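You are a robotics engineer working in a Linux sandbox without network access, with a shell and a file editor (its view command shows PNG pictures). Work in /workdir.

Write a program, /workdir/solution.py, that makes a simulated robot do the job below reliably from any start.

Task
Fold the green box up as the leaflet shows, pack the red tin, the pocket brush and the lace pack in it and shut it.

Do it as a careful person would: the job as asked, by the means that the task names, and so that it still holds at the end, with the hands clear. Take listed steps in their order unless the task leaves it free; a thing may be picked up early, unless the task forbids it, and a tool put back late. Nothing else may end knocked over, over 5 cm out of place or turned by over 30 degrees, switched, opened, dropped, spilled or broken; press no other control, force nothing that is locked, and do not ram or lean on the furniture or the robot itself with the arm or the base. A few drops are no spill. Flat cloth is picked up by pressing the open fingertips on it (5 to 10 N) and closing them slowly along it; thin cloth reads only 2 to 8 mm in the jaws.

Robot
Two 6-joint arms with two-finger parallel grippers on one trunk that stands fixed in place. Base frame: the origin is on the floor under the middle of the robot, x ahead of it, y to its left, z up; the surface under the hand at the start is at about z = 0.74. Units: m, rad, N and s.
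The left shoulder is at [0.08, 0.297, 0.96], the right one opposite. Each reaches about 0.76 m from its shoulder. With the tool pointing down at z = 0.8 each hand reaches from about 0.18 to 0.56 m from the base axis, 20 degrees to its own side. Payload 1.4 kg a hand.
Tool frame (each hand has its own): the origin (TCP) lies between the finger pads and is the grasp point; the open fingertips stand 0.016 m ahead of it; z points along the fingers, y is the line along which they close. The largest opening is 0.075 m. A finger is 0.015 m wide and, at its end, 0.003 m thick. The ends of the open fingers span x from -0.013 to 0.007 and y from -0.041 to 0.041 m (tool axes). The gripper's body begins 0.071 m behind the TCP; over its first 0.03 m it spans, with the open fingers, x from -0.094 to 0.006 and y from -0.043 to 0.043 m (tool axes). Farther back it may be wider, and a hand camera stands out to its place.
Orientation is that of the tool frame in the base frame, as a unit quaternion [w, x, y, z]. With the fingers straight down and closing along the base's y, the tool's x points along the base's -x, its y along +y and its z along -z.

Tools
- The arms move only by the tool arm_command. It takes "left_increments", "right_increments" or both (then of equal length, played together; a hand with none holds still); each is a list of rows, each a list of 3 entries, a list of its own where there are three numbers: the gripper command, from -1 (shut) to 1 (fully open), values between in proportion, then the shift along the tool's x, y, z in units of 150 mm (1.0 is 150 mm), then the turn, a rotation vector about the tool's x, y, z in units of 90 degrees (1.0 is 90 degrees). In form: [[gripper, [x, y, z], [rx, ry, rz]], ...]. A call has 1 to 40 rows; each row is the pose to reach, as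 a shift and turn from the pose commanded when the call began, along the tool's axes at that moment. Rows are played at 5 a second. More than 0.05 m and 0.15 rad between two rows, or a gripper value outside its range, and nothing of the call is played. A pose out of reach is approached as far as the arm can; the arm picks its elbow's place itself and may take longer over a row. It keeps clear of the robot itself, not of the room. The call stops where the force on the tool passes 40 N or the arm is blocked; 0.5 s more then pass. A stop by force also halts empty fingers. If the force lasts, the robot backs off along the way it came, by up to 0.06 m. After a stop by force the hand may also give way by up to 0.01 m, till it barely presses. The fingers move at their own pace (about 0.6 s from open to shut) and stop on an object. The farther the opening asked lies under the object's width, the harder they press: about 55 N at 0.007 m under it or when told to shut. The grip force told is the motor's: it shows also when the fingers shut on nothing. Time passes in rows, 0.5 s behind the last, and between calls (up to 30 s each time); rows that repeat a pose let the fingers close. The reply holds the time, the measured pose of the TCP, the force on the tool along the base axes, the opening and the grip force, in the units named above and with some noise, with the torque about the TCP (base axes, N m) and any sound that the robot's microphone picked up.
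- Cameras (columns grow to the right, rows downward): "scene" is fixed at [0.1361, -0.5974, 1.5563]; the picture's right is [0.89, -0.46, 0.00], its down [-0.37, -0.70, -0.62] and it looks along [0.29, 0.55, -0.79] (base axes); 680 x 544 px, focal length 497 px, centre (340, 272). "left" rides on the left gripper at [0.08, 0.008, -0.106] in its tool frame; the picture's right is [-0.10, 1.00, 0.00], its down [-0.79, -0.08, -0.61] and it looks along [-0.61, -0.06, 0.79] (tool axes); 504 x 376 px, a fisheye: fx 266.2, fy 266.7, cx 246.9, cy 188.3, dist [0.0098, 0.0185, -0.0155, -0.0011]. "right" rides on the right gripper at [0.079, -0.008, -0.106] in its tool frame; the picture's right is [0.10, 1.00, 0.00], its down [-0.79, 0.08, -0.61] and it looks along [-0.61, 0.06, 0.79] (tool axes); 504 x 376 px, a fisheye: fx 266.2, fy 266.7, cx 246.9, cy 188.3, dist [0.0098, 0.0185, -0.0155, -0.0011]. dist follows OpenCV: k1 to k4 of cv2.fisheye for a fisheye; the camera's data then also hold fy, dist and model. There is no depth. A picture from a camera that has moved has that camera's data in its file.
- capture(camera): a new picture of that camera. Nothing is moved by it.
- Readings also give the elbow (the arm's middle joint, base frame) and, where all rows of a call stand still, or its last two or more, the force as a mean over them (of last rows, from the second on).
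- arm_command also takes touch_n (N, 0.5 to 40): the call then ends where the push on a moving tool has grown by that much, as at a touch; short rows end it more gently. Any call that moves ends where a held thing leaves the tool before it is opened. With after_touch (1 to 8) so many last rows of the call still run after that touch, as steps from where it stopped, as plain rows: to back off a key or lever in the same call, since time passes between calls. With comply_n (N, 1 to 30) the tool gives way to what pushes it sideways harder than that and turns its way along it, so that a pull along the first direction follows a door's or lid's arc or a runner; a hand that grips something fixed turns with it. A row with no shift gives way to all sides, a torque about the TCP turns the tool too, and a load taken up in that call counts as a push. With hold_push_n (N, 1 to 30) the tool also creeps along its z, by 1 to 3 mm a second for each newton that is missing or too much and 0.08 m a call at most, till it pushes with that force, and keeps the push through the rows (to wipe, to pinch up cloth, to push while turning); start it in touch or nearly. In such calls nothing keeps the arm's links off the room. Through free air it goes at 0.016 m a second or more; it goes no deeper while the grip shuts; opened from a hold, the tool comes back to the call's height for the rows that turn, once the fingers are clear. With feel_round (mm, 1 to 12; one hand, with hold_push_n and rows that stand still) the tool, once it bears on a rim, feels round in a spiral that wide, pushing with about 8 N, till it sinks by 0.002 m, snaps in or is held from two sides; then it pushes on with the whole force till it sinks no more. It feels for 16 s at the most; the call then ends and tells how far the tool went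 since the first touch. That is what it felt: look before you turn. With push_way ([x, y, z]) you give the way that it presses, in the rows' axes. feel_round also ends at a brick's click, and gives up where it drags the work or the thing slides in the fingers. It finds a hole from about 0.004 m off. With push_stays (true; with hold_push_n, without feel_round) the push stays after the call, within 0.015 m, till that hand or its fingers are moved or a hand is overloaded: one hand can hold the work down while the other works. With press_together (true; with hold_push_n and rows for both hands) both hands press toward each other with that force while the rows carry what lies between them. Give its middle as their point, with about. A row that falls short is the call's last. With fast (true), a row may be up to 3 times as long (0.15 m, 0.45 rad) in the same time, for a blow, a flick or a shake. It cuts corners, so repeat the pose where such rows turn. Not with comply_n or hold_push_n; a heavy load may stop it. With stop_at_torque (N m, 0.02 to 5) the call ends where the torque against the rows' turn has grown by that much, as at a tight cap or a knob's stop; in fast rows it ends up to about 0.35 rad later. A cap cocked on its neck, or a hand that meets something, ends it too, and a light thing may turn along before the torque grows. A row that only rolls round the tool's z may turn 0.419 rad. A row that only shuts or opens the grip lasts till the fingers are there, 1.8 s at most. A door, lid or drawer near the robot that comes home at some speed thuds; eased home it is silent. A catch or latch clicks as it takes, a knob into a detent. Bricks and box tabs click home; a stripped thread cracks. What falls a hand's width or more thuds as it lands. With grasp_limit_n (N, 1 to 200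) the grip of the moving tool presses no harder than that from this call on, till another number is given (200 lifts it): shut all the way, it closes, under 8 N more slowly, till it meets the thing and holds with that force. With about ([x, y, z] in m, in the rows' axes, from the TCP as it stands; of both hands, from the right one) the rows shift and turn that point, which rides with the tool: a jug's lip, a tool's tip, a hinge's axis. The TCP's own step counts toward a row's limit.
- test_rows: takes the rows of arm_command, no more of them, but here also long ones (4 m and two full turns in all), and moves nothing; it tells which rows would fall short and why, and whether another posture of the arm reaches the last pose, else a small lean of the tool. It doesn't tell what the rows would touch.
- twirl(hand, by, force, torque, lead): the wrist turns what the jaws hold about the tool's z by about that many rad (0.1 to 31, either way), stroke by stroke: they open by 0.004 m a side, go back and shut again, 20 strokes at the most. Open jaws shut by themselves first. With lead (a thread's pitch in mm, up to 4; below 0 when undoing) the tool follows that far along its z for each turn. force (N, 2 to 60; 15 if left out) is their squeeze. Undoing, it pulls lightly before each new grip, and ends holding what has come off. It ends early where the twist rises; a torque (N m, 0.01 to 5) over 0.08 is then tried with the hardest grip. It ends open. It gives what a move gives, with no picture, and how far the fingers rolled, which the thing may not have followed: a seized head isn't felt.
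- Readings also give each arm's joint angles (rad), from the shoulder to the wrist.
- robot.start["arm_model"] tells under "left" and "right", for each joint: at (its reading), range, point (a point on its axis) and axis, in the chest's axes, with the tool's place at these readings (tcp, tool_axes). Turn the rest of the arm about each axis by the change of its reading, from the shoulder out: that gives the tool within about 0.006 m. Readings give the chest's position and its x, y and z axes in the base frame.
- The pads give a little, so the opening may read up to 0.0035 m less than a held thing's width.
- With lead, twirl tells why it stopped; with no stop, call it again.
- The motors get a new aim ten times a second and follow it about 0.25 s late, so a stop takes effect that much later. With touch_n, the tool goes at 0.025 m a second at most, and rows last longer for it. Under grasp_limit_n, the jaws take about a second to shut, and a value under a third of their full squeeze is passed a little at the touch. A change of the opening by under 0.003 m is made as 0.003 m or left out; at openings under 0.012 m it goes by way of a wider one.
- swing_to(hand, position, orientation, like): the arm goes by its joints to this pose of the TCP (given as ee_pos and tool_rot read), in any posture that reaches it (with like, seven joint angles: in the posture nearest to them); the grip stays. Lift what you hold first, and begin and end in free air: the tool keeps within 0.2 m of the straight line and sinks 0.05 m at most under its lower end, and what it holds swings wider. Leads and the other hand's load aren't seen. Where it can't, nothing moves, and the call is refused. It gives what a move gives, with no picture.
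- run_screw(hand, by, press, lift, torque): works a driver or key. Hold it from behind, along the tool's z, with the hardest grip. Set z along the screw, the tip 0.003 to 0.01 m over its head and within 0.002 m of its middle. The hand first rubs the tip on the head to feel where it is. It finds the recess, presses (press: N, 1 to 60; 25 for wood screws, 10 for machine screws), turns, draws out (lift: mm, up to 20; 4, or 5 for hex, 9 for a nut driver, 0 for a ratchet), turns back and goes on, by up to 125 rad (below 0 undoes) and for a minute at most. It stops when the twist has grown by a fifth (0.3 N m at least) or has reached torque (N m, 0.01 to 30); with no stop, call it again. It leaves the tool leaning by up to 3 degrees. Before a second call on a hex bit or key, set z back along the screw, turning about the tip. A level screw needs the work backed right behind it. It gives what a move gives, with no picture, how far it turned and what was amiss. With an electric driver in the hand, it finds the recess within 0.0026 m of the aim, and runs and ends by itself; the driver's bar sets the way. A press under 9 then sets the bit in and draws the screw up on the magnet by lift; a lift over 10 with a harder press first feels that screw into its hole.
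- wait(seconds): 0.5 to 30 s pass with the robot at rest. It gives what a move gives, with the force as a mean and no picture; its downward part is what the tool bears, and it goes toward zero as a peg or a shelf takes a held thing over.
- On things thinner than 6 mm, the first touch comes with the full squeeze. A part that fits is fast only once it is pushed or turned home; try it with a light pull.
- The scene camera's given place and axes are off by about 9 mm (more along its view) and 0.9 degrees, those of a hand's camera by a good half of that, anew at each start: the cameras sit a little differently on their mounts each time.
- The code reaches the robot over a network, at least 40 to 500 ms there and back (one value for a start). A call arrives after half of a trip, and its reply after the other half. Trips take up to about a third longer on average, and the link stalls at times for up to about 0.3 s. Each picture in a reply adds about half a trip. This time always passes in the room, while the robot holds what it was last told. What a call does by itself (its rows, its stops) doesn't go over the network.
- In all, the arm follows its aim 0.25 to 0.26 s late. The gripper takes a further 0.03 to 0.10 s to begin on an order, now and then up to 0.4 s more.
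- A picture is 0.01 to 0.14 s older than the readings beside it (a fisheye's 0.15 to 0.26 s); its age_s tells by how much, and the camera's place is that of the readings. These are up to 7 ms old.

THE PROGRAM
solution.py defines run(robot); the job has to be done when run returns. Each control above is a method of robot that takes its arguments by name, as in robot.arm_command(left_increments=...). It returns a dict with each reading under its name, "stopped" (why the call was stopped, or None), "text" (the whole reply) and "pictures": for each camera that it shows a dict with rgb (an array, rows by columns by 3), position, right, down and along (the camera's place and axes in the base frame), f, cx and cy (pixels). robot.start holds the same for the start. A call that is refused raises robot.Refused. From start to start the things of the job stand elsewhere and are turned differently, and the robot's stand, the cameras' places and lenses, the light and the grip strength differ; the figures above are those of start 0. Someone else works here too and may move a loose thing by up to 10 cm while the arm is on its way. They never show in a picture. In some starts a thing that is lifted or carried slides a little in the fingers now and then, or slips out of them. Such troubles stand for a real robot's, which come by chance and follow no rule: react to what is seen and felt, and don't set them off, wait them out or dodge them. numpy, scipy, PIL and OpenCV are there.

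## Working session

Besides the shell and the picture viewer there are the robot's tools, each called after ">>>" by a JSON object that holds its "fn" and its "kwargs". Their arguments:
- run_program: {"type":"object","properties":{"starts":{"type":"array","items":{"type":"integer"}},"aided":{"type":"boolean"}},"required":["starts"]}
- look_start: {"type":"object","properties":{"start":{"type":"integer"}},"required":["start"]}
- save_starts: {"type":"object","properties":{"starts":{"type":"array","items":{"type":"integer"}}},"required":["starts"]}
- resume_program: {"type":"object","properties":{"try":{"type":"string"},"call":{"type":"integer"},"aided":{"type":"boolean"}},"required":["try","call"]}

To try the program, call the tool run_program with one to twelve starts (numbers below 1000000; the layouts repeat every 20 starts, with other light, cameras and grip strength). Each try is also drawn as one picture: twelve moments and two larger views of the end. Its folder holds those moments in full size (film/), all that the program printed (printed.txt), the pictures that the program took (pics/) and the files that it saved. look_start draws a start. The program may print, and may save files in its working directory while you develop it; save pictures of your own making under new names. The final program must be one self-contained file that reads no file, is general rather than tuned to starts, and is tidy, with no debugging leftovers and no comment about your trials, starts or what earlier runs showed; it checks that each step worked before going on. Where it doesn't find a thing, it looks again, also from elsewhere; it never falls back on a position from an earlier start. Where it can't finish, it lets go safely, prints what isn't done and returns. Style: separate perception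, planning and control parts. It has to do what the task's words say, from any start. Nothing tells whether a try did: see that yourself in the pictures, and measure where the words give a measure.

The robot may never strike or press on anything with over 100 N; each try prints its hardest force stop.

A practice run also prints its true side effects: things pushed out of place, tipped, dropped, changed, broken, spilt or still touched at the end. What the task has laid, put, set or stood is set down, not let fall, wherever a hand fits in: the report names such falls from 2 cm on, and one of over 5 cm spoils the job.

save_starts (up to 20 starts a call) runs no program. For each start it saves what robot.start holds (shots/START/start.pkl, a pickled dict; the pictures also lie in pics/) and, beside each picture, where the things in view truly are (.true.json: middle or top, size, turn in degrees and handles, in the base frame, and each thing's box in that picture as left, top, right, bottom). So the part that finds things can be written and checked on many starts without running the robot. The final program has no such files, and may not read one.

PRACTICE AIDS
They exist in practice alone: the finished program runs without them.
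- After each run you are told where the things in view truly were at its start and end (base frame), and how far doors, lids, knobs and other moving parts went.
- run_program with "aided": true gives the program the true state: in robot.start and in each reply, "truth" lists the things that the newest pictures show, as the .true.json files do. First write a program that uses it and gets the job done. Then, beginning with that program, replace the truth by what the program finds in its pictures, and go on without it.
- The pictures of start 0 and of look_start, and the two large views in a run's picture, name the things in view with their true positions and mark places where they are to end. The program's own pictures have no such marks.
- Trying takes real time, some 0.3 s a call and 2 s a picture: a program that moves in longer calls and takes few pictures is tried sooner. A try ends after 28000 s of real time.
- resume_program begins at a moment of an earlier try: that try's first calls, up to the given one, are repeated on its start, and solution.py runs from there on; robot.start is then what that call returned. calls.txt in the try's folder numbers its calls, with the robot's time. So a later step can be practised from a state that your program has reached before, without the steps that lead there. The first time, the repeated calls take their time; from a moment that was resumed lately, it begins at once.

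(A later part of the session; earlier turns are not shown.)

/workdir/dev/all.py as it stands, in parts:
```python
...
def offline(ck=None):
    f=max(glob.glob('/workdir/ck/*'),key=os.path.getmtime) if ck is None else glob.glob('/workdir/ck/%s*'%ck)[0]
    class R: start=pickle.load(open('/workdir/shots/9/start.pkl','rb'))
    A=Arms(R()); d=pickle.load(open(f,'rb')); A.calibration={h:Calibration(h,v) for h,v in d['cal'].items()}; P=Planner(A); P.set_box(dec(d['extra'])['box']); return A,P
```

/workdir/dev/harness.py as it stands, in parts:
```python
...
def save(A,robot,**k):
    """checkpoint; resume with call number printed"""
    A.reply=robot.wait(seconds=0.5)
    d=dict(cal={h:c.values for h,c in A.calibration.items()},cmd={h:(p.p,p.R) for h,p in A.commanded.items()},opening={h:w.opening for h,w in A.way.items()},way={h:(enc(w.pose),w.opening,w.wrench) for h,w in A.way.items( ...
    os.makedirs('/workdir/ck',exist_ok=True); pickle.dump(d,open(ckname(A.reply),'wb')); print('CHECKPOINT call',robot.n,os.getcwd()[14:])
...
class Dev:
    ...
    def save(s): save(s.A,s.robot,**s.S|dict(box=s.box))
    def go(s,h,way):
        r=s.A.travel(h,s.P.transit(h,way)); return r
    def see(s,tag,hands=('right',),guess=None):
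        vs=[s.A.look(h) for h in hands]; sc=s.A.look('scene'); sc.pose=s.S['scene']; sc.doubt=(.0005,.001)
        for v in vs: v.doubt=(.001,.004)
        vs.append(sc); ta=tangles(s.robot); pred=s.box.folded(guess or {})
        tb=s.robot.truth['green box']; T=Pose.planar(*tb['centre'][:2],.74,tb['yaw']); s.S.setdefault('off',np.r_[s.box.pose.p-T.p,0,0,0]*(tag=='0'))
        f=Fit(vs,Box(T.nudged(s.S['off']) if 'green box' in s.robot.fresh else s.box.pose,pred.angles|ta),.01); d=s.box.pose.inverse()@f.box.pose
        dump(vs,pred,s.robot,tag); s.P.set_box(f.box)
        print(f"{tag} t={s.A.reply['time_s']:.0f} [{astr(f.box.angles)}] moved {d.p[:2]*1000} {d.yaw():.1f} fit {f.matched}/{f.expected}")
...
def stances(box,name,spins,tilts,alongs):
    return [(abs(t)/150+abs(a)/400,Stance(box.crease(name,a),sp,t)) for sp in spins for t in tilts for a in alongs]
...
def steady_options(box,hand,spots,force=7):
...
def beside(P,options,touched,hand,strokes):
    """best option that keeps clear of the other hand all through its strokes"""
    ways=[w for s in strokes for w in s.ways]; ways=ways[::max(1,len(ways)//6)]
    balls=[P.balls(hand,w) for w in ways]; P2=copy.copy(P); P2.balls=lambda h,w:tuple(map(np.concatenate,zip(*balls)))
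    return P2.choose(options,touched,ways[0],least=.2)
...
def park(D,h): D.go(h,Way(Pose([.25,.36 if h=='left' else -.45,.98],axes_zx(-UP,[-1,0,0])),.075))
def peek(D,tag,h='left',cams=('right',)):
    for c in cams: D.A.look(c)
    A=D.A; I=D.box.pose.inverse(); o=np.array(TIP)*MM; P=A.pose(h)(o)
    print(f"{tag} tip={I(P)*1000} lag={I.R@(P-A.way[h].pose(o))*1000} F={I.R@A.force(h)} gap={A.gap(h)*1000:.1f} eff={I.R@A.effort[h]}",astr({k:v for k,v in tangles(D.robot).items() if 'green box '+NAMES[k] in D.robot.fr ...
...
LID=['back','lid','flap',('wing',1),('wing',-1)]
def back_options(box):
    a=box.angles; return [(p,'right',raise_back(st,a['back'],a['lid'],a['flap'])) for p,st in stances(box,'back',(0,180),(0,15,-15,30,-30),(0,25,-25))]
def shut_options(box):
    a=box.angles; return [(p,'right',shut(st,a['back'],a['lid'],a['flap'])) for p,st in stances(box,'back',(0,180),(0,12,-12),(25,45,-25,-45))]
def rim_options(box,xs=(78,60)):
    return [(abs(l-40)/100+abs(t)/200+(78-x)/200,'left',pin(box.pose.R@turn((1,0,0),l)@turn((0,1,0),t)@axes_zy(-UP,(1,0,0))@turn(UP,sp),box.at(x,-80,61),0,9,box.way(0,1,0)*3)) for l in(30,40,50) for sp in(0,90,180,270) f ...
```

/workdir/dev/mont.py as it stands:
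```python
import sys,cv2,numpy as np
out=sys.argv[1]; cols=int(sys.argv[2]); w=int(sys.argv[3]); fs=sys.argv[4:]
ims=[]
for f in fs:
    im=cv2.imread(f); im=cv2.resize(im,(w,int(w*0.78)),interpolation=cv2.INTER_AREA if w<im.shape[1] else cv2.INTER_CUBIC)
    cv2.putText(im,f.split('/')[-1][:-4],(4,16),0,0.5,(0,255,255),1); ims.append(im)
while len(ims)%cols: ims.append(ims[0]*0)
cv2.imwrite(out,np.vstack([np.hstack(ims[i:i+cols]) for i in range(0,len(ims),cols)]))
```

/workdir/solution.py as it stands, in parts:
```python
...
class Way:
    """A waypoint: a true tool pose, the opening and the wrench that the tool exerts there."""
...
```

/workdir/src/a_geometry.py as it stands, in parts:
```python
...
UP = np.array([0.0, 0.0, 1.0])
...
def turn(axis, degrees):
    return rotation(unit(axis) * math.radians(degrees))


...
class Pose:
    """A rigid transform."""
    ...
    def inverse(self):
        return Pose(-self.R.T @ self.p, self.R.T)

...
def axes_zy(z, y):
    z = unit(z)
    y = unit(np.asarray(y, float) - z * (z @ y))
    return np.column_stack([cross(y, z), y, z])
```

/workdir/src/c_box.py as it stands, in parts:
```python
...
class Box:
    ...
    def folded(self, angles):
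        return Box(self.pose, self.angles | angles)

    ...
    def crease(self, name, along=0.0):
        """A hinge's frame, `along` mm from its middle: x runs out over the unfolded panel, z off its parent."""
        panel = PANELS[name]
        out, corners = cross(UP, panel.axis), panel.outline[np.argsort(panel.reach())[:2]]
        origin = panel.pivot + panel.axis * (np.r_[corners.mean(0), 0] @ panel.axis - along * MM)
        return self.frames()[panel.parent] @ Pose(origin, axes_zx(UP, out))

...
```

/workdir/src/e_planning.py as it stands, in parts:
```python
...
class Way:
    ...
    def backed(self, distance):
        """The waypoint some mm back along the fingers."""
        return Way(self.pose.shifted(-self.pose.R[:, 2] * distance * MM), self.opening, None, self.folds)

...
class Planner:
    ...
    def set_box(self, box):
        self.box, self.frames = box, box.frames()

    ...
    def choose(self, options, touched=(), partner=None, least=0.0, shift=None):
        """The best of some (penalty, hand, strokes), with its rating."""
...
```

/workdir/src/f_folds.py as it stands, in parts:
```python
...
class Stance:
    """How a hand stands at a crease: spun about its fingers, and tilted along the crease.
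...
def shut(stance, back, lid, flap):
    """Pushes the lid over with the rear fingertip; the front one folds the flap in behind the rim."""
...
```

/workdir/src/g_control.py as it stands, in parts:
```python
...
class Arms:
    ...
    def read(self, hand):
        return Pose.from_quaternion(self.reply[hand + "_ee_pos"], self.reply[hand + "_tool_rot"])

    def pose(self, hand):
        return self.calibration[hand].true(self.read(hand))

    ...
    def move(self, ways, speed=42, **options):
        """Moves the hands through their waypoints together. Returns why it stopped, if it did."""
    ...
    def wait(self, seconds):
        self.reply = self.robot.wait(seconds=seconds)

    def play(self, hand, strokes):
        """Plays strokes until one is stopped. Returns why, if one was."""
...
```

```bash
cd /workdir && cat dev/harness.py dev/all.py dev/t3.py dev/x1.py dev/mk.sh
```

```text
import pickle, os, re, sys, time
np.set_printoptions(precision=1,suppress=True,linewidth=200)
class Spy:
    """dev wrapper: prints unusual reply lines, collects truth"""
    def __init__(s,robot):
        s._r=robot; s.start=robot.start; s.Refused=robot.Refused; s.truth={}; s.n=0; s._note(robot.start)
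    def _note(s,rep):
        for t in rep.get('truth') or []: s.truth[t['name']]=t
        s.fresh=[t['name'] for t in rep.get('truth') or []]
    def __getattr__(s,name):
        def f(**k):
            rep=getattr(s._r,name)(**k); s._note(rep); s.n+=1
            if name!='capture':
                for l in rep['text'].split('\n'):
                    if not re.match(r'(stops so far|left_|right_|chest|time_s|(left|right) joints allow)',l): print('  !',s.n,name,l[:230])
            return rep
        return f
def tru(robot,tag=''):
    b=robot.truth.get('green box')
    if b: print(tag,'TRUE',{''.join(w[0] for w in n[10:].split())+n[-1]:round(t['now']) for n,t in robot.truth.items() if 'now' in t and abs(t['now'])>.6 and n in robot.fresh},b['centre'],b['yaw'],b['tilt'])
def show(A,h,box,tag='',off=(0,0,16)):
    P=A.pose(h); C=A.way[h].pose; I=box.pose.inverse(); o=np.array(off)*MM
    print(f"{tag} t={A.reply['time_s']:.0f} {h[0]} tip={I(P(o))*1000} lag={I.R@(P(o)-C(o))*1000} rot={np.degrees(I.R@P.minus(C)[3:])} F={I.R@A.force(h)} gap={A.gap(h)*1000:.1f}")
def save(A,robot,**k):
    """checkpoint; resume with call number printed"""
    A.reply=robot.wait(seconds=0.5)
    d=dict(cal={h:c.values for h,c in A.calibration.items()},cmd={h:(p.p,p.R) for h,p in A.commanded.items()},opening={h:w.opening for h,w in A.way.items()},way={h:(enc(w.pose),w.opening,w.wrench) for h,w in A.way.items()},extra=enc(k),n=robot.n,truth=robot.truth)
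    os.makedirs('/workdir/ck',exist_ok=True); pickle.dump(d,open(ckname(A.reply),'wb')); print('CHECKPOINT call',robot.n,os.getcwd()[14:])
def ckname(r): return '/workdir/ck/%.1f_%s.pkl'%(r['time_s'],'_'.join('%.3f'%v for v in r['left_ee_pos']+r['right_ee_pos']))
def enc(o):
    if isinstance(o,Pose): return ('Pose',o.p,o.R)
    if isinstance(o,Box): return ('Box',enc(o.pose),o.angles)
    if isinstance(o,dict): return {k:enc(v) for k,v in o.items()}
    if isinstance(o,list): return [enc(v) for v in o]
    return o
def dec(o):
    if isinstance(o,tuple) and isinstance(o[0],str) and o[0]=='Pose': return Pose(o[1],o[2])
    if isinstance(o,tuple) and isinstance(o[0],str) and o[0]=='Box': return Box(dec(o[1]),o[2])
    if isinstance(o,dict): return {k:dec(v) for k,v in o.items()}
    if isinstance(o,list): return [dec(v) for v in o]
    return o
def restore(A,robot):
    if robot.start['time_s']<1: return None
    f=ckname(robot.start)
    if not os.path.exists(f):
        import glob; key=lambda n:np.array([float(v) for v in n[12:-4].split('_')]); f=min(glob.glob('/workdir/ck/*'),key=lambda n:np.abs((key(n)-key(f))*[.001,1,1,1,1,1,1]).sum()); print('nearest ck',f)
    d=pickle.load(open(f,'rb')); robot.n=d['n']; robot.truth=d['truth']
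    A.calibration={h:Calibration(h,v) for h,v in d['cal'].items()}; A.commanded={h:Pose(*v) for h,v in d['cmd'].items()}
    A.way={h:Way(dec(d['way'][h][0]),*d['way'][h][1:]) if 'way' in d else Way(A.calibration[h].true(A.commanded[h]),d['opening'][h]) for h in HANDS}
    return dec(d['extra'])
def overlay(view,box,name=None):
    im=np.ascontiguousarray(view.rgb[...,::-1]).copy(); im=cv2.resize(im,None,fx=1.5,fy=1.5)
    im[cv2.resize(view.blocked,None,fx=1.5,fy=1.5)>.5,0]+=40
    for n,f in box.frames().items():
        P=f(EDGES[n][0]); uv=view.project(P); d=np.linalg.norm(P-view.pose.p,axis=1); vis=box.depths(view.pose.p,(P-view.pose.p)/d[:,None])[0]>d-.005
        for u,v in zip(uv,vis):
            if v and abs(u).max()<2000: cv2.circle(im,(int((u[0]*1.5+.25)*16),int((u[1]*1.5+.25)*16)),16,(0,0,255),-1,shift=4)
    if name: cv2.imwrite(name,im)
    return im
def tool(R,point,local): return Pose(np.asarray(point)-R@(np.array(local)*MM),R)
def quick_cal(A,robot):
    start=robot.start; sc=View(start['pictures']['scene'],'scene')
    blank,score=search_blank([sc]+[View(start['pictures'][h],h) for h in HANDS]); print('search',blank.pose.p,blank.pose.yaw(),score)
    views=[]; DOWN=axes_zx(-UP,[-1,0,0]); rng=np.random.default_rng(2)
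    park={'left':Pose([0.25,0.40,0.98],DOWN),'right':Pose([0.22,-0.50,0.98],DOWN)}
    for h in('left','right'):
        o='left' if h=='right' else 'right'; A.move({o:[Way(park[o],.075)]})
        for roll,lean in((0,-15),(75,15),(80,-20),(10,20),(-75,10),(-80,-15)):
            best=None
            for k in range(300):
                p=blank.at(*rng.uniform([-120,-220,100],[120,150,190])); d=p-ARM_BASE[h]
                R=turn(UP,math.degrees(math.atan2(d[1],d[0])))@turn([1,0,0],lean)@turn([0,1,0],-rng.uniform(0,30))@DOWN@turn(UP,roll); P=Pose(p,R)
                if Posture(h,P).margin<.25 or p[0]>blank.pose.p[0]+.05 or p[0]<.27: continue
                look=R@[-.3,0,.95]; cost=np.linalg.norm(p+look*(p[2]-.74)/-look[2]-blank.at(0,0,0))
                if best is None or cost<best[0]: best=(cost,P)
            if best is None: continue
            A.move({h:[Way(best[1],.075)]*2}); views.append(A.look(h))
    cal,blank,c=calibrate(views,blank); A.recalibrate(cal); print('cal',c,blank.pose.p*1000,blank.pose.yaw())
    A.move({'right':[Way(park['right'],.075)]}); sc=A.look('scene'); f=Fit([sc],blank,1e-5,reaches=(24,16,10,6,4,3)); print('scene',f.matched,f.expected)
    return dict(box=blank,scene=f.views[0].pose)
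def refit(A,box,hands,hinges,sl=.01):
    f=Fit([A.look(h) for h in hands],box,sl,hinges); return f
def tang(robot,n): return robot.truth['green box '+n]['now']

NAMES={'front':'front wall','rim':'wall top','inner':'inner wall','back':'back wall','lid':'lid','flap':'lid flap'}
for _s,_n in((1,'right'),(-1,'left')): NAMES|={('side',_s):_n+' side',('front ear',_s):_n+' front ear',('back ear',_s):_n+' back ear',('wing',_s):_n+' lid wing'}
def tangles(robot):
    out={k:robot.truth['green box '+n]['now'] for k,n in NAMES.items() if 'green box '+n in robot.truth}
    for n,t in robot.truth.items():
        if 'flap' in n and 'now' in t: out['flap']=t['now']
    return out
def short(n): return n[:2] if isinstance(n,str) else ''.join(w[0] for w in n[0].split())+'+-'[n[1]<0]
def astr(a): return ' '.join('%s%.0f'%(short(k),v) for k,v in a.items() if abs(v)>1.5)
def dump(views,box,robot,tag):
    k=len([f for f in os.listdir('.') if f.startswith('obs')])
    pickle.dump(dict(tag=tag,box=enc(box),true=tangles(robot),tbox=robot.truth.get('green box'),views=[{a:enc(b) if a!='blocked' else b>.5 for a,b in v.__dict__.items() if a in('name','rgb','given','pose','focal','centre','lens','doubt','read','blocked')} for v in views]),open('obs%03d.pkl'%k,'wb'))
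class Dev:
    def __init__(s,robot):
        s.robot=Spy(robot); s.A=Arms(s.robot); s.S=restore(s.A,s.robot) or quick_cal(s.A,s.robot); s.P=Planner(s.A); s.P.set_box(s.S['box'])
    box=property(lambda s:s.P.box)
    def save(s): save(s.A,s.robot,**s.S|dict(box=s.box))
    def go(s,h,way):
        r=s.A.travel(h,s.P.transit(h,way)); return r
    def see(s,tag,hands=('right',),guess=None):
        vs=[s.A.look(h) for h in hands]; sc=s.A.look('scene'); sc.pose=s.S['scene']; sc.doubt=(.0005,.001)
        for v in vs: v.doubt=(.001,.004)
        vs.append(sc); ta=tangles(s.robot); pred=s.box.folded(guess or {})
        tb=s.robot.truth['green box']; T=Pose.planar(*tb['centre'][:2],.74,tb['yaw']); s.S.setdefault('off',np.r_[s.box.pose.p-T.p,0,0,0]*(tag=='0'))
        f=Fit(vs,Box(T.nudged(s.S['off']) if 'green box' in s.robot.fresh else s.box.pose,pred.angles|ta),.01); d=s.box.pose.inverse()@f.box.pose
        dump(vs,pred,s.robot,tag); s.P.set_box(f.box)
        print(f"{tag} t={s.A.reply['time_s']:.0f} [{astr(f.box.angles)}] moved {d.p[:2]*1000} {d.yaw():.1f} fit {f.matched}/{f.expected}")
    def drag(s,goal,hands=HANDS):
        b=s.box; o=[(p,h,carry(st,b.angles[n],goal@b.pose.inverse())) for n in(('side',1),('side',-1)) if b.angles[n]>60 for p,st in stances(b,n,(0,180),(0,20,-20,35,-35),(0,25,-25)) for h in hands]
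        h=s.do('drag',o,[('side',1),('side',-1)]); s.see('drag',(h,)); print('   drag error',s.box.pose.minus(goal)*[1e3,1e3,0,0,0,57])
    def do(s,tag,options,touched,partner=None,verbose=False):
        r,h,st=s.P.choose(options,touched,partner)
        if h is None: print(tag,'NO PLAN'); return None
        s.go(h,st[0].ways[0])
        if np.abs(s.A.read(h).minus(s.A.commanded[h])[:3]).max()>.004: print('LAG',s.A.read(h).minus(s.A.commanded[h])*1000)
        for k,x in enumerate(st):
            stop=s.A.play(h,[x])
            if verbose: peek(s,f'  {k}',h,(h,))
            if stop: break
        print(tag,h,'rating %.2f'%r,end='; '); return h
def stances(box,name,spins,tilts,alongs):
    return [(abs(t)/150+abs(a)/400,Stance(box.crease(name,a),sp,t)) for sp in spins for t in tilts for a in alongs]
def fold_flat(D,name,top,goal,hands=HANDS,verbose=False):
    L=PANELS[name].length; fam=family(name)
    for k in range(6):
        a=D.box.angles[name]; box=D.box
        if a>=goal: return True
        if a<14:
            o=[(p+(50-t)/60,h,pry(st,L,a,t)) for p,st in stances(box,name,(0,180),(0,15,-15),(0,20,-20)) for h in hands for t in(50,42,35)]; tag='pry'
        elif a<62:
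            o=[(p+(top-t)/60,h,raise_and_swing(st,L,a,t)) for p,st in stances(box,name,(0,180),(0,20,-20,35,-35),(0,25,-25)) for h in hands for t in {min(top,t) for t in(140,130,120,112)}]; tag='swing'
        else:
            o=[(p,h,press_over(st,L,a,top)) for p,st in stances(box,name,(90,-90),(0,20,-20),(0,20,-20)) for h in hands]; tag='press'
        h=D.do(tag,o,fam,verbose=verbose)
        if not h: return False
        D.see(tag,(h,))

def ear_options(box,name,top=145,hands=HANDS):
    a=box.angles[name]; up=np.sign(box.crease(name).R[2,1])
    return [(abs(t)/150+(top-tp)/60,h,roll_ear(Stance(box.crease(name,up*8),sp,-up*90+t),a,tp)) for sp in(0,180) for t in(0,10,-10,20,-20) for h in hands for tp in(top,top-8,110,90,70) if tp*.55>a+8]
def steady_options(box,hand,spots,force=7):
    o=[]
    for k,(x,y) in enumerate(spots):
        p=box.at(x,y,3); out=unit((p-ARM_BASE[hand])*[1,1,0])
        for lean in(10,30,45):
            for side in(0,30,-30):
                z=turn(UP,side)@(out*math.sin(math.radians(lean)))-UP*math.cos(math.radians(lean))
                o.append((k/50+abs(lean-25)/200+abs(side)/300,hand,pin(axes_zx(z,-out),p,0,force)))
    return o
def beside(P,options,touched,hand,strokes):
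    """best option that keeps clear of the other hand all through its strokes"""
    ways=[w for s in strokes for w in s.ways]; ways=ways[::max(1,len(ways)//6)]
    balls=[P.balls(hand,w) for w in ways]; P2=copy.copy(P); P2.balls=lambda h,w:tuple(map(np.concatenate,zip(*balls)))
    return P2.choose(options,touched,ways[0],least=.2)
def relocate(D,options,touched,least=.6,home=None):
    P=D.P; box=D.box; home=home or box.pose
    if P.choose(options,touched,least=least)[1]: return True
    C=sorted(((x,y,w) for x in np.arange(.33,.46,.02) for y in np.arange(-.26,-.1,.025) for w in range(150,215,10)),key=lambda c:np.hypot(c[0]-home.p[0],c[1]-home.p[1])+abs(wrap(c[2]-home.yaw()))*.003)
    for x,y,w in C:
        G=Pose.planar(x,y,.74,w); P.set_box(Box(G,box.angles))
        if max(G([[-.088,-.205,0],[.088,-.205,0]])[:,1])>.05: continue
        ok=P.choose(options,touched,least=least+.2,shift=G@box.pose.inverse())[1]
        P.set_box(box)
        if ok: print('relocate',x,y,w); D.drag(G); return True
    P.set_box(box); return False
def ear(D,name,top,goal=76,hands=('right',),verbose=False):
    for k in range(4):
        if D.box.angles[name]>=goal: return True
        T=[name,PANELS[name].parent]
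        relocate(D,ear_options(D.box,name,top,hands),T,.5)
        r,h,S=D.P.choose(ear_options(D.box,name,top,hands),T,least=.3)
        if not h: print('NO PLAN'); return False
        o=other(h); r2,h2,S2=beside(D.P,steady_options(D.box,o,[(0,-180),(60,-185),(-60,-185)]),['inner'],h,S)
        if h2: park(D,h); D.go(o,S2[0].ways[0]); D.A.play(o,S2)
        D.go(h,S[0].ways[0]); D.A.play(h,S); print('ear %.2f pin %.2f'%(r,r2),end=' ')
        if h2: D.A.move({o:[S2[1].ways[0],S2[0].ways[0]]},15); park(D,o)
        D.see('ear',(h,))
def pry_options(box,n,hands=HANDS): return [(p+(50-t)/60,h,pry(st,PANELS[n].length,0,t)) for p,st in stances(box,n,(0,180),(0,15,-15),(0,20,-20)) for h in hands for t in(50,42)]
def roll_options(box): return [(p,'left',roll_over(st,box.angles['inner'])) for p,st in stances(box,'front',(0,180),(0,12,-12,25,-25,35,-35),(0,))]
def pin_options(box,y=30):
    return [(abs(l-25)/100+abs(t)/150+(g==0)*.2,'right',pin(box.pose.R@turn((1,0,0),-l)@turn((0,1,0),t)@axes_zy(-UP,(1,0,0))@turn(UP,sp),box.at(0,y,3),g,11)) for l in(15,25,35) for sp,g,ts in((0,50,(0,)),(180,50,(0,)),(90,0,(0,20,-20)),(270,0,(0,20,-20))) for t in ts]

def park(D,h): D.go(h,Way(Pose([.25,.36 if h=='left' else -.45,.98],axes_zx(-UP,[-1,0,0])),.075))
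def peek(D,tag,h='left',cams=('right',)):
    for c in cams: D.A.look(c)
    A=D.A; I=D.box.pose.inverse(); o=np.array(TIP)*MM; P=A.pose(h)(o)
    print(f"{tag} tip={I(P)*1000} lag={I.R@(P-A.way[h].pose(o))*1000} F={I.R@A.force(h)} gap={A.gap(h)*1000:.1f} eff={I.R@A.effort[h]}",astr({k:v for k,v in tangles(D.robot).items() if 'green box '+NAMES[k] in D.robot.fresh or k=='flap'}))
def roll_front(D,verbose=False):
    A=D.A; T=['front','rim','inner',('front ear',1),('front ear',-1)]
    r,h,S=D.P.choose(roll_options(D.box),T); r2,h2,S2=D.P.choose(pin_options(D.box),['base'],S[3].ways[-1]); print('ratings',r,r2)
    D.go('right',S2[0].ways[0]); A.play('right',S2); D.go('left',S[0].ways[0])
    A.play('left',S[:4]); peek(D,'pinched',cams=('left',))
    A.move({'right':[S2[1].ways[0],S2[0].ways[0],S2[0].ways[0].backed(50)]},15)
    for w in S[4].ways:
        A.move({'left':[w,w]},5)
        if A.clicks: break
    peek(D,'levered %d'%A.clicks,cams=('left',)); A.play('left',S[5:]); park(D,'right'); D.see('rolled',('left',))
    r,h,S=D.P.choose(seat_options(D.box,25,'left',(0,30,-30)),T,least=.3); D.go(h,S[0].ways[0]); A.play(h,S); A.wait(2); A.move({h:[S[1].ways[0],S[0].ways[0]]},15); D.see('seated',(h,)); park(D,h)
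def seat_options(box,F=25,hand='right',xs=(40,55,70,-55,-70)):
    return [(l/100+abs(t)/150+abs(x)/400,hand,pin(box.pose.R@turn((1,0,0),-l)@turn((0,1,0),t)@axes_zy(-UP,(1,0,0))@turn(UP,sp),box.at(x,-76,65),0,F)) for l in(10,20,30,40) for sp in(0,180,90,270) for t in(0,20,-20,35,-35) for x in xs]
LID=['back','lid','flap',('wing',1),('wing',-1)]
def back_options(box):
    a=box.angles; return [(p,'right',raise_back(st,a['back'],a['lid'],a['flap'])) for p,st in stances(box,'back',(0,180),(0,15,-15,30,-30),(0,25,-25))]
def shut_options(box):
    a=box.angles; return [(p,'right',shut(st,a['back'],a['lid'],a['flap'])) for p,st in stances(box,'back',(0,180),(0,12,-12),(25,45,-25,-45))]
def rim_options(box,xs=(78,60)):
    return [(abs(l-40)/100+abs(t)/200+(78-x)/200,'left',pin(box.pose.R@turn((1,0,0),l)@turn((0,1,0),t)@axes_zy(-UP,(1,0,0))@turn(UP,sp),box.at(x,-80,61),0,9,box.way(0,1,0)*3)) for l in(30,40,50) for sp in(0,90,180,270) for t in(0,20,35) for x in xs]
import glob
for f in sorted(glob.glob('/workdir/src/*.py'))+['/workdir/dev/harness.py']: exec(compile(open(f).read(),f,'exec'))
def offline(ck=None):
    f=max(glob.glob('/workdir/ck/*'),key=os.path.getmtime) if ck is None else glob.glob('/workdir/ck/%s*'%ck)[0]
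    class R: start=pickle.load(open('/workdir/shots/9/start.pkl','rb'))
    A=Arms(R()); d=pickle.load(open(f,'rb')); A.calibration={h:Calibration(h,v) for h,v in d['cal'].items()}; P=Planner(A); P.set_box(dec(d['extra'])['box']); return A,P
exec(open('/workdir/dev/all.py').read())
A,P=offline(); I=P.box.pose.inverse()
P.set_box(P.box.folded({'back':51,'lid':3})); box=P.box; a=box.angles
for al in(25,45,60):
  for t in(0,12,-12,-25):
    r,h,S=P.choose([(0,'right',shut(Stance(box.crease('back',al),sp,t),51,3,70)) for sp in(0,180)],LID+['rim','inner','front'])
    if not h: print(al,t,'none'); continue
    r2,h2,S2=beside(P,rim_options(P.box),['rim','inner','front',('front ear',1),('side',1)],h,S); print(al,t,round(r,2),(I.R@S[-1].ways[0].pose.R)[:,2].round(2).tolist(),'pin',round(r2,2), S2 and (I.R@S2[1].ways[0].pose.R).round(2).T.tolist())
print(P.choose(rim_options(P.box),['rim','inner','front',('front ear',1),('side',1)])[0])
def run(robot):
    D=Dev(robot); A=D.A
    roll_front(D); D.save()
    D.drag(Pose.planar(.39,-.15,.74,175),('right',))
    fold_flat(D,'flap',125,65,('right',))
    for s in(1,-1): fold_flat(D,('wing',s),156,89,('right',))
    park(D,'right'); D.see('end'); D.save()
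#!/bin/sh
cd /workdir; cat src/*.py dev/harness.py dev/$1.py > solution.py; python3 -m py_compile solution.py
```

```bash
cd /workdir && ls runs/040_start14 runs/040_start14/film runs/040_start14/pics | head -80; cat runs/040_start14/printed.txt | cut -c1-220
```

```text
runs/040_start14:
calls.txt
film
film.png
obs000.pkl
obs001.pkl
obs002.pkl
obs003.pkl
obs004.pkl
obs005.pkl
obs006.pkl
obs007.pkl
obs008.pkl
obs009.pkl
obs010.pkl
obs011.pkl
obs012.pkl
obs013.pkl
obs014.pkl
pics
printed.txt
solution.py

runs/040_start14/film:
00_546s.png
01_608s.png
02_626s.png
03_664s.png
04_713s.png
05_741s.png
06_786s.png
07_809s.png
08_872s.png
09_930s.png
10_966s.png
11_971s.png

runs/040_start14/pics:
344_left.json
344_left.png
351_left.json
351_left.png
354_left.json
354_left.png
355_scene.json
355_scene.png
361_left.json
361_left.png
362_scene.json
362_scene.png
370_right.json
370_right.png
371_scene.json
371_scene.png
381_right.json
381_right.png
382_scene.json
382_scene.png
391_right.json
391_right.png
392_scene.json
392_scene.png
403_right.json
403_right.png
404_scene.json
404_scene.png
414_right.json
414_right.png
415_scene.json
415_scene.png
425_right.json
425_right.png
426_scene.json
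426_scene.png
436_right.json
436_right.png
437_scene.json
437_scene.png
447_right.json
447_right.png
nearest ck /workdir/ck/547.9_0.266_0.353_0.976_0.410_-0.060_0.790.pkl
ratings 1.0 0.5771797067621263
pinched tip=[ -6.5 -77.   20.7] lag=[ 2.6 -1.1  0.2] F=[-4.7  0.6  1. ] gap=8.9 eff=[0. 0. 0.] fr90 ri69 in111 s+90 fe+90 be+85 s-90 fe-90 be-85
  ! 296 arm_command heard: click, click
levered 2 tip=[ -0.2 -75.8  14.6] lag=[ 8.9  5.5 -5.9] F=[ 0.5 -1.5 16.7] gap=12.7 eff=[0. 0. 0.] fr90 ri80 in100 s+90 fe+90 be+85 s-90 fe-90 be-85
rolled t=626 [fr90 ri77 in102 s+90 fe+90 be+85 s-90 fe-90 be-85] moved [-3.8  5.7] -1.2 fit 279/445
seated t=644 [fr90 ri95 in85 s+90 fe+90 be+85 s-90 fe-90 be-85] moved [2.6 1.8] 0.6 fit 265/448
CHECKPOINT call 310 040_start14
drag right rating 1.00; drag t=664 [fr90 ri95 in85 s+90 fe+90 be+85 s-90 fe-90 be-85] moved [-26.  -79.4] 24.8 fit 325/416
   drag error [-1.3  1.  -0.  -0.  -0.  -0.3]
pry right rating 1.00; pry t=687 [fr90 ri94 in85 fl23 s+90 fe+90 be+85 s-90 fe-90 be-85] moved [0.8 1.7] -0.0 fit 192/253
  ! 331 arm_command stopped in row 17 (right hand): the held thing left the tool; the commanded pose is now the measured one
swing right rating 1.00; swing t=712 [fr90 ri94 in85 fl72 s+90 fe+90 be+84 s-90 fe-90 be-84] moved [-1.4 -2.7] -0.0 fit 251/371
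pry right rating 0.77; pry t=740 [fr90 ri94 in85 fl72 s+90 fe+90 be+84 s-90 fe-90 be-84] moved [1.2 0.4] -0.7 fit 235/277
pry right rating 0.59; pry t=763 [fr90 ri94 in85 fl72 s+90 fe+90 be+84 s-90 fe-90 be-85] moved [ 0.6 -1.1] -0.2 fit 228/265
pry right rating 0.59; pry t=786 [fr90 ri94 in85 fl72 s+90 fe+90 be+84 s-90 fe-90 be-85] moved [ 1.6 -1.4] -0.6 fit 229/266
pry right rating 0.56; pry t=808 [fr90 ri94 in85 fl72 s+90 fe+90 be+84 w+23 s-90 fe-90 be-85] moved [ 0.1 -0.4] -0.1 fit 210/266
  ! 386 arm_command stopped in row 15 (right hand): the held thing left the tool; the commanded pose is now the measured one
  ! 387 arm_command stopped in row 1 (right hand): the held thing left the tool; the commanded pose is now the measured one
swing right rating 1.00; swing t=836 [fr90 ri94 in85 fl72 s+90 fe+90 be+84 w+76 s-90 fe-90 be-85] moved [-1.5 -0. ] 0.2 fit 291/422
press right rating 1.00; press t=871 [fr90 ri94 in85 fl72 s+90 fe+90 be+84 w+93 s-90 fe-90 be-85] moved [ 2.5 -0.2] -0.7 fit 452/525
pry right rating 1.00; pry t=897 [fr90 ri94 in85 fl70 s+90 fe+90 be+84 w+93 s-90 fe-90 be-85 w-23] moved [3.4 0.2] -2.0 fit 195/236
swing right rating 1.00; swing t=930 [fr90 ri94 in85 fl70 s+90 fe+90 be+84 w+92 s-90 fe-90 be-85 w-82] moved [ 1.1 -1.7] 0.3 fit 277/455
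press right rating 1.00; press t=966 [fr90 ri94 in85 fl70 s+90 fe+90 be+84 w+92 s-90 fe-90 be-85 w-93] moved [-2.6  0.7] 0.7 fit 169/343
end t=969 [fr90 ri94 in85 fl70 s+90 fe+90 be+84 w+92 s-90 fe-90 be-85 w-93] moved [-0.5 -1.2] 0.0 fit 451/611
CHECKPOINT call 460 040_start14
```

View /workdir/start0/pics/000_scene.png

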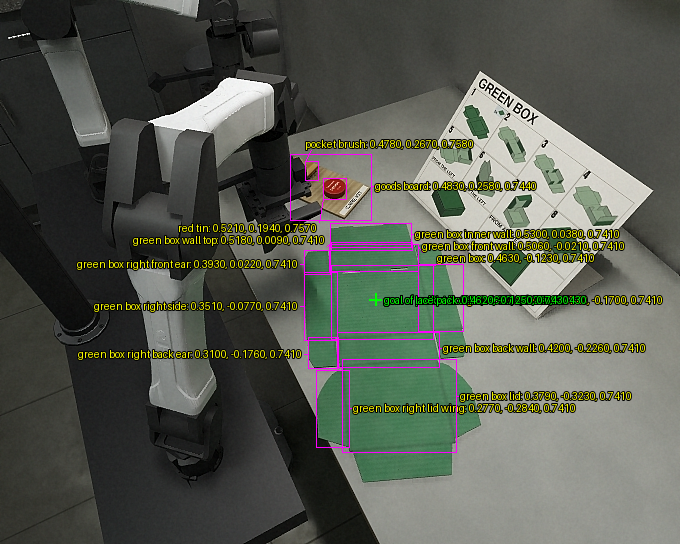

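```bash
cd /workdir && ls runs/040_start14/pics | tail -8; python3 dev/mont.py v/m.png 2 680 runs/040_start14/film/11_971s.png $(ls runs/040_start14/pics/*_scene.png | tail -1) $(ls runs/040_start14/pics/*_right.png | tail -2)
```

```text
509_right.json
509_right.png
510_scene.json
510_scene.png
512_right.json
512_right.png
513_scene.json
513_scene.png
```

View /workdir/v/m.png

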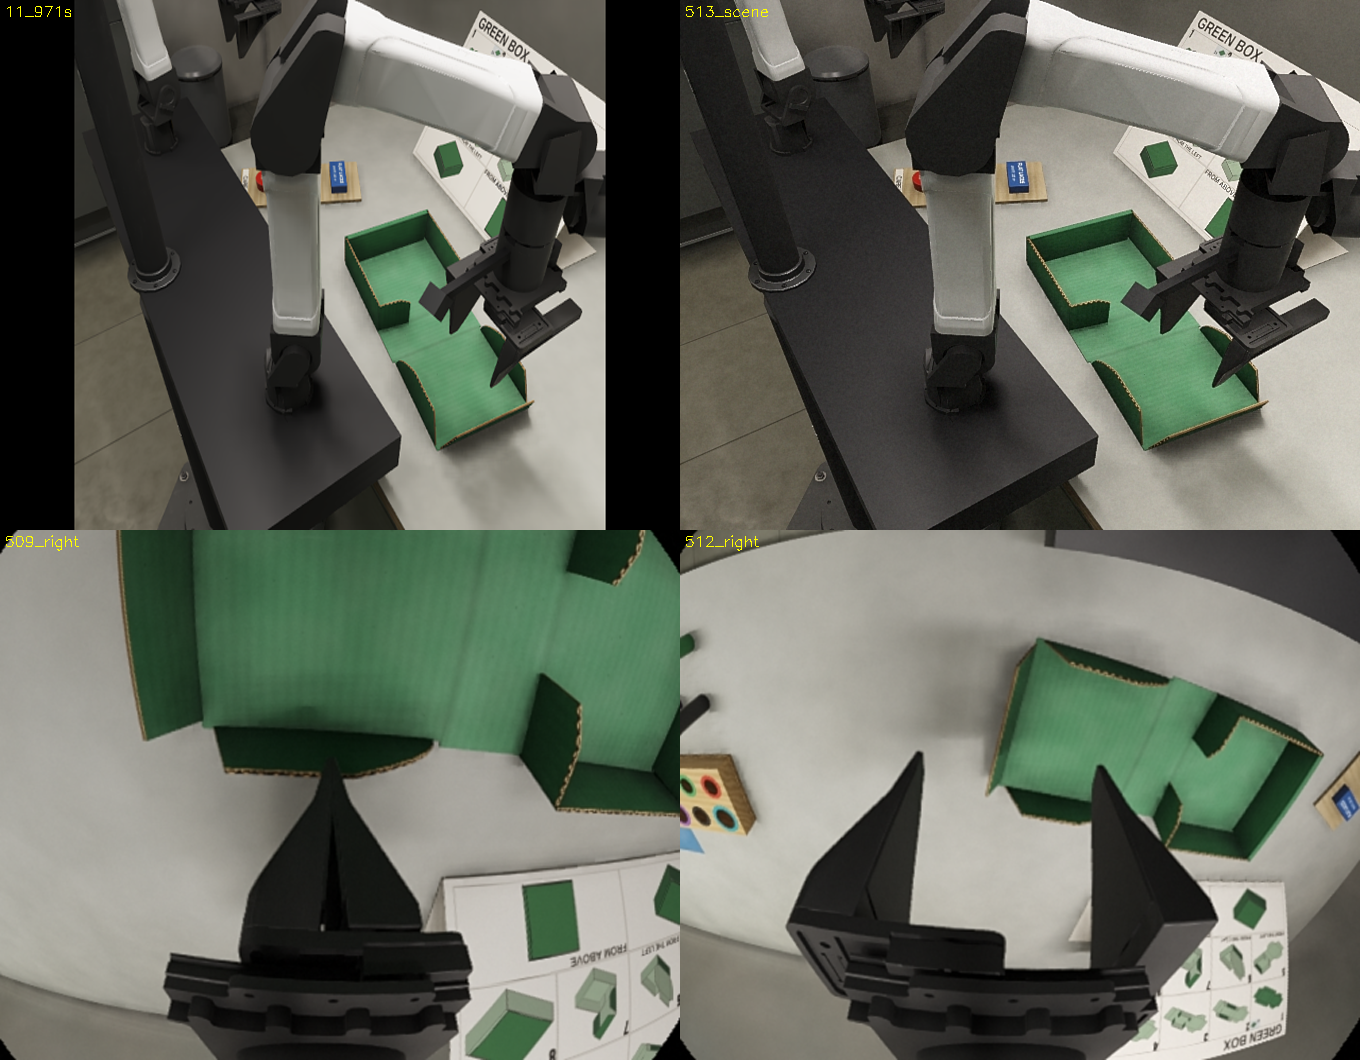

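```bash
cd /workdir && cat > dev/t3.py <<'E'
exec(open('/workdir/dev/all.py').read())
A,P=offline(); I=P.box.pose.inverse()
P.set_box(P.box.folded({'back':51,'lid':3})); box=P.box; a=box.angles
for al in(0,25,45,-25,-45):
  for t in(0,12,22):
    r,h,S=P.choose([(0,'right',shut(Stance(box.crease('back',al),sp,t),51,3,70)) for sp in(0,180)],LID+['rim','inner','front'])
    if not h: print(al,t,'none'); continue
    r2,h2,S2=beside(P,rim_options(P.box,(78,60,0,-60)),['rim','inner','front',('front ear',1),('side',1)],h,S[:2]); print(al,t,round(r,2),(I.R@S[-1].ways[0].pose.R)[:,0].round(2).tolist(),'pin',round(r2,2), S2 and I(S2[1].ways[0].pose.p)*1000)
E
time python3 dev/t3.py
```

```text
0 0 none
0 12 0.75 [0.98, -0.04, -0.2] pin 1.0 [ 81.  -90.3  73.3]
0 22 1.0 [0.93, -0.07, -0.37] pin 1.0 [ 81.  -90.3  73.3]
25 0 none
25 12 0.57 [0.98, -0.04, -0.2] pin 1.0 [ 81.  -90.3  73.3]
25 22 1.0 [0.93, -0.07, -0.37] pin 1.0 [ 81.  -90.3  73.3]
45 0 none
45 12 0.38 [0.98, -0.04, -0.2] pin 1.0 [ 81.  -90.3  73.3]
45 22 0.95 [0.93, -0.07, -0.37] pin 1.0 [ 81.  -90.3  73.3]
-25 0 0.1 [1.0, 0.0, -0.0] pin 1.0 [ 81.  -90.3  73.3]
-25 12 0.87 [0.98, -0.04, -0.2] pin 1.0 [ 81.  -90.3  73.3]
-25 22 1.0 [0.93, -0.07, -0.37] pin 1.0 [ 81.  -90.3  73.3]
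-45 0 0.26 [1.0, 0.0, -0.0] pin 1.0 [ 81.  -90.3  73.3]
-45 12 0.94 [0.98, -0.04, -0.2] pin 1.0 [ 81.  -90.3  73.3]
-45 22 1.0 [0.93, -0.07, -0.37] pin 1.0 [ 81.  -90.3  73.3]
real	0m1.731s
user	0m1.435s
sys	0m0.205s
```

```bash
cd /workdir && python3 - <<'E'
s=open('dev/harness.py').read()
s=s.replace("for p,st in stances(box,'back',(0,180),(0,12,-12),(25,45,-25,-45))]","for p,st in stances(box,'back',(0,180),(0,10,-10,20,-20),(0,25,-25))]")
s+='''
def unpin(D,h,S2): D.A.move({h:[S2[1].ways[0],S2[0].ways[0]]},15)
def eye(D,h,point,dist=.2,az=0,el=40,roll=0):
    """hand camera looks at point from azimuth az (base frame, direction of view), elevation el"""
    look=turn(UP,az)@[math.cos(math.radians(el)),0,-math.sin(math.radians(el))]
    C=axes_zy(look,-UP)@turn(UP,180+roll); M=np.array([[0,1,0],[-.79,0,-.61],[-.61,0,.79]]).T; R=C@M.T
    u,_,vt=np.linalg.svd(R); R=u@vt
    return Way(Pose(point-look*dist-R@[.08,0,-.106],R),.075)
def lift_back(D):
    A=D.A; r,h,S=D.P.choose(back_options(D.box),LID); r2,h2,S2=beside(D.P,steady_options(D.box,'left',[(0,20),(30,20),(0,0),(30,-10)],11),['base'],h,S); print(r,r2)
    D.go('left',S2[0].ways[0]); A.play('left',S2); D.go(h,S[0].ways[0])
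    for k,x in enumerate(S): A.play(h,[x]); peek(D,'b%d'%k,h,('scene',))
    unpin(D,'left',S2); park(D,'left'); D.see('back',(h,))
'''
open('dev/harness.py','w').write(s)
E
cat > dev/x1.py <<'E'
def run(robot):
    D=Dev(robot); A=D.A
    lift_back(D); D.save()
    r,h,S=D.P.choose(shut_options(D.box),LID+['rim','inner','front']); r2,h2,S2=beside(D.P,rim_options(D.box),['rim','inner','front',('front ear',1),('side',1)],h,S[:2]); print(r,r2)
    D.go('left',S2[0].ways[0]); A.play('left',S2); D.go(h,S[0].ways[0])
    for k,x in enumerate(S):
        A.play(h,[x]); peek(D,'s%d'%k,h,('scene','left','right'))
        if k==1: unpin(D,'left',S2); A.move({'left':[S2[0].ways[0].backed(60)]}); D.save()
    park(D,'right'); A.wait(10); D.see('end')
E
sh dev/mk.sh x1
```

```text
(no output)
```

>>> {"fn": "resume_program", "kwargs": {"try": "040_start14", "call": 460, "aided": true}}

```text
start 14: the program crashed; ended at 1025 s after 19 calls; force stops 0; side effects: none; picture: runs/041_start14/film.png
truly, at the start (base frame, m): green box middle [0.362, -0.159, 0.741], turned 175.0 degrees; red tin middle [0.261, 0.217, 0.757], turned -117.0 degrees; green box inside top [0.362, -0.161, 0.743], turned 175.0 degrees; pocket brush middle [0.337, 0.178, 0.758], turned -117.0 degrees; lace pack middle [0.408, 0.142, 0.756], turned -117.0 degrees; goods board middle [0.328, 0.183, 0.744], turned -117.0 degrees; green box right side middle [0.242, -0.148, 0.741], turned to -0.0 degrees (shut 90.0, open 0.0); green box right front ear middle [0.252, -0.041, 0.741], turned to -0.0 degrees (shut 90.0, open 0.0); green box front wall middle [0.373, -0.049, 0.741], turned to -0.0 degrees (shut 90.0, open 0.0); green box right back ear middle [0.232, -0.255, 0.741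], turned to 0.0 degrees (shut 90.0, open 0.0); green box back wall middle [0.352, -0.269, 0.741], turned to -0.0 degrees (shut 90.0, open 0.0); green box wall top middle [0.376, -0.017, 0.741], turned to -0.0 degrees (shut 90.0, open 0.0); green box inner wall middle [0.379, 0.015, 0.741], turned to -0.0 degrees (shut 90.0, open 0.0); green box left side middle [0.482, -0.171, 0.741], turned to 0.0 degrees (shut 90.0, open 0.0); green box left front ear middle [0.492, -0.063, 0.741], turned to -0.0 degrees (shut 90.0, open 0.0); green box left back ear middle [0.472, -0.278, 0.741], turned to 0.0 degrees (shut 90.0, open 0.0)
truly, at the end (base frame, m): green box middle [0.384, -0.152, 0.741], turned 171.0 degrees; red tin middle [0.261, 0.217, 0.757], turned -117.0 degrees; green box inside top [0.383, -0.153, 0.743], turned 171.0 degrees; pocket brush middle [0.337, 0.178, 0.758], turned -117.0 degrees; lace pack middle [0.408, 0.142, 0.756], turned -117.0 degrees; green box lid flap middle [0.334, -0.448, 0.765], turned to 72.3 degrees (shut 90.0, open 0.0); green box right lid wing middle [0.263, -0.354, 0.764], turned to 92.4 degrees (shut 90.0, open 0.0); green box lid middle [0.348, -0.365, 0.742], turned to -0.4 degrees (shut 90.0, open 0.0); green box left lid wing middle [0.432, -0.382, 0.764], turned to 92.9 degrees (shut 90.0, open 0.0); green box right back ear middle [0.309, -0.221, 0.771], turned to 84.3 degrees (shut 90.0, open 0.0); green box back wall middle [0.365, -0.261, 0.742], turned to 0.3 degrees (shut 90.0, open 0.0); green box left back ear middle [0.432, -0.242, 0.771], turned to 84.6 degrees (shut 90.0, open 0.0); goods board middle [0.328, 0.183, 0.744], turned -117.0 degrees; green box right side middle [0.293, -0.136, 0.771], turned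 to 89.8 degrees (shut 90.0, open 0.0); green box left side middle [0.474, -0.167, 0.771], turned to 89.8 degrees (shut 90.0, open 0.0); green box wall top middle [0.397, -0.074, 0.799], turned to 94.4 degrees (shut 90.0, open 0.0)
truly, parts that move: green box right side turns from 90 (shut) to 0 (open) degrees: -0 at the start, -0 to 90.1 on the way, 89.8 at the end; green box right front ear turns from 90 (shut) to 0 (open) degrees: -0 at the start, -0 to 94.9 on the way, 89.6 at the end; green box front wall turns from 90 (shut) to 0 (open) degrees: -0 at the start, -0 to 90.6 on the way, 89.5 at the end; green box right back ear turns from 90 (shut) to 0 (open) degrees: 0 at the start, 0 to 84.9 on the way, 84.3 at the end; green box back wall turns from 90 (shut) to 0 (open) degrees: -0 at the start, -0.5 to 0.3 on the way, 0.3 at the end; green box wall top turns from 90 (shut) to 0 (open) degrees: -0 at the start, -0.5 to 96.8 on the way, 94.4 at the end; green box inner wall turns from 90 (shut) to 0 (open) degrees: -0 at the start, -0 to 111.4 on the way, 84.9 at the end; green box left side turns from 90 (shut) to 0 (open) degrees: 0 at the start, 0 to 90 on the way, 89.8 at the end
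1.0 1.0
b0 tip=[ -8.7 311.5   9.7] lag=[-0.   2.1  1.9] F=[-0.6  0.2  0.7] gap=0.0 eff=[0. 0. 0.] fr90 ri94 in85 fl70 s+90 fe+90 be+84 s-90 fe-90 w-93
b1 tip=[ -7.8 301.2  11.6] lag=[ 0.8 -0.8  1. ] F=[ 0.9  3.9 -0.1] gap=0.0 eff=[0. 0. 0.] fr90 ri94 in85 fl70 s+90 fe+90 be+84 w+92 fe-90 w-93
b2 tip=[  1.9  54.3 208.3] lag=[ 10.5   2.4 -11.8] F=[-0.   0.4  0.6] gap=0.0 eff=[0. 0. 0.] fr90 ri94 in85 fl70 s+90 fe+90 be+84 s-90 fe-90 be-85
b3 tip=[ 12.  251.5 206.3] lag=[ 0.6 -1.2 -3.5] F=[-1.2 -0.7 -2.2] gap=0.0 eff=[0. 0. 0.] fr90 ri94 in85 fl72 s+90 fe+90 be+84 s-90 fe-90 be-85
back t=1023 [fr90 ri94 in85 fl72 s+90 fe+90 be+84 w+92 s-90 fe-90 be-85 w-93] moved [-1.7  0.2] -0.2 fit 322/432
CHECKPOINT call 479 041_start14
Traceback (most recent call last):
  File "solution.py", line 1385, in run
    r,h,S=D.P.choose(shut_options(D.box),LID+['rim','inner','front']); r2,h2,S2=beside(D.P,rim_options(D.box),['rim','inner','front',('front ear',1),('side',1)],h,S[:2]); print(r,r2)
                                                                                                                                                                   ~^^^^
TypeError: 'NoneType' object is not subscriptable
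```

```bash
cd /workdir && ls runs/041_start14/pics; python3 dev/mont.py v/m.png 2 600 $(ls runs/041_start14/pics/*_scene.png | tail -5 | head -4)
```

```text
530_scene.json
530_scene.png
532_scene.json
532_scene.png
536_scene.json
536_scene.png
538_scene.json
538_scene.png
541_right.json
541_right.png
542_scene.json
542_scene.png
```

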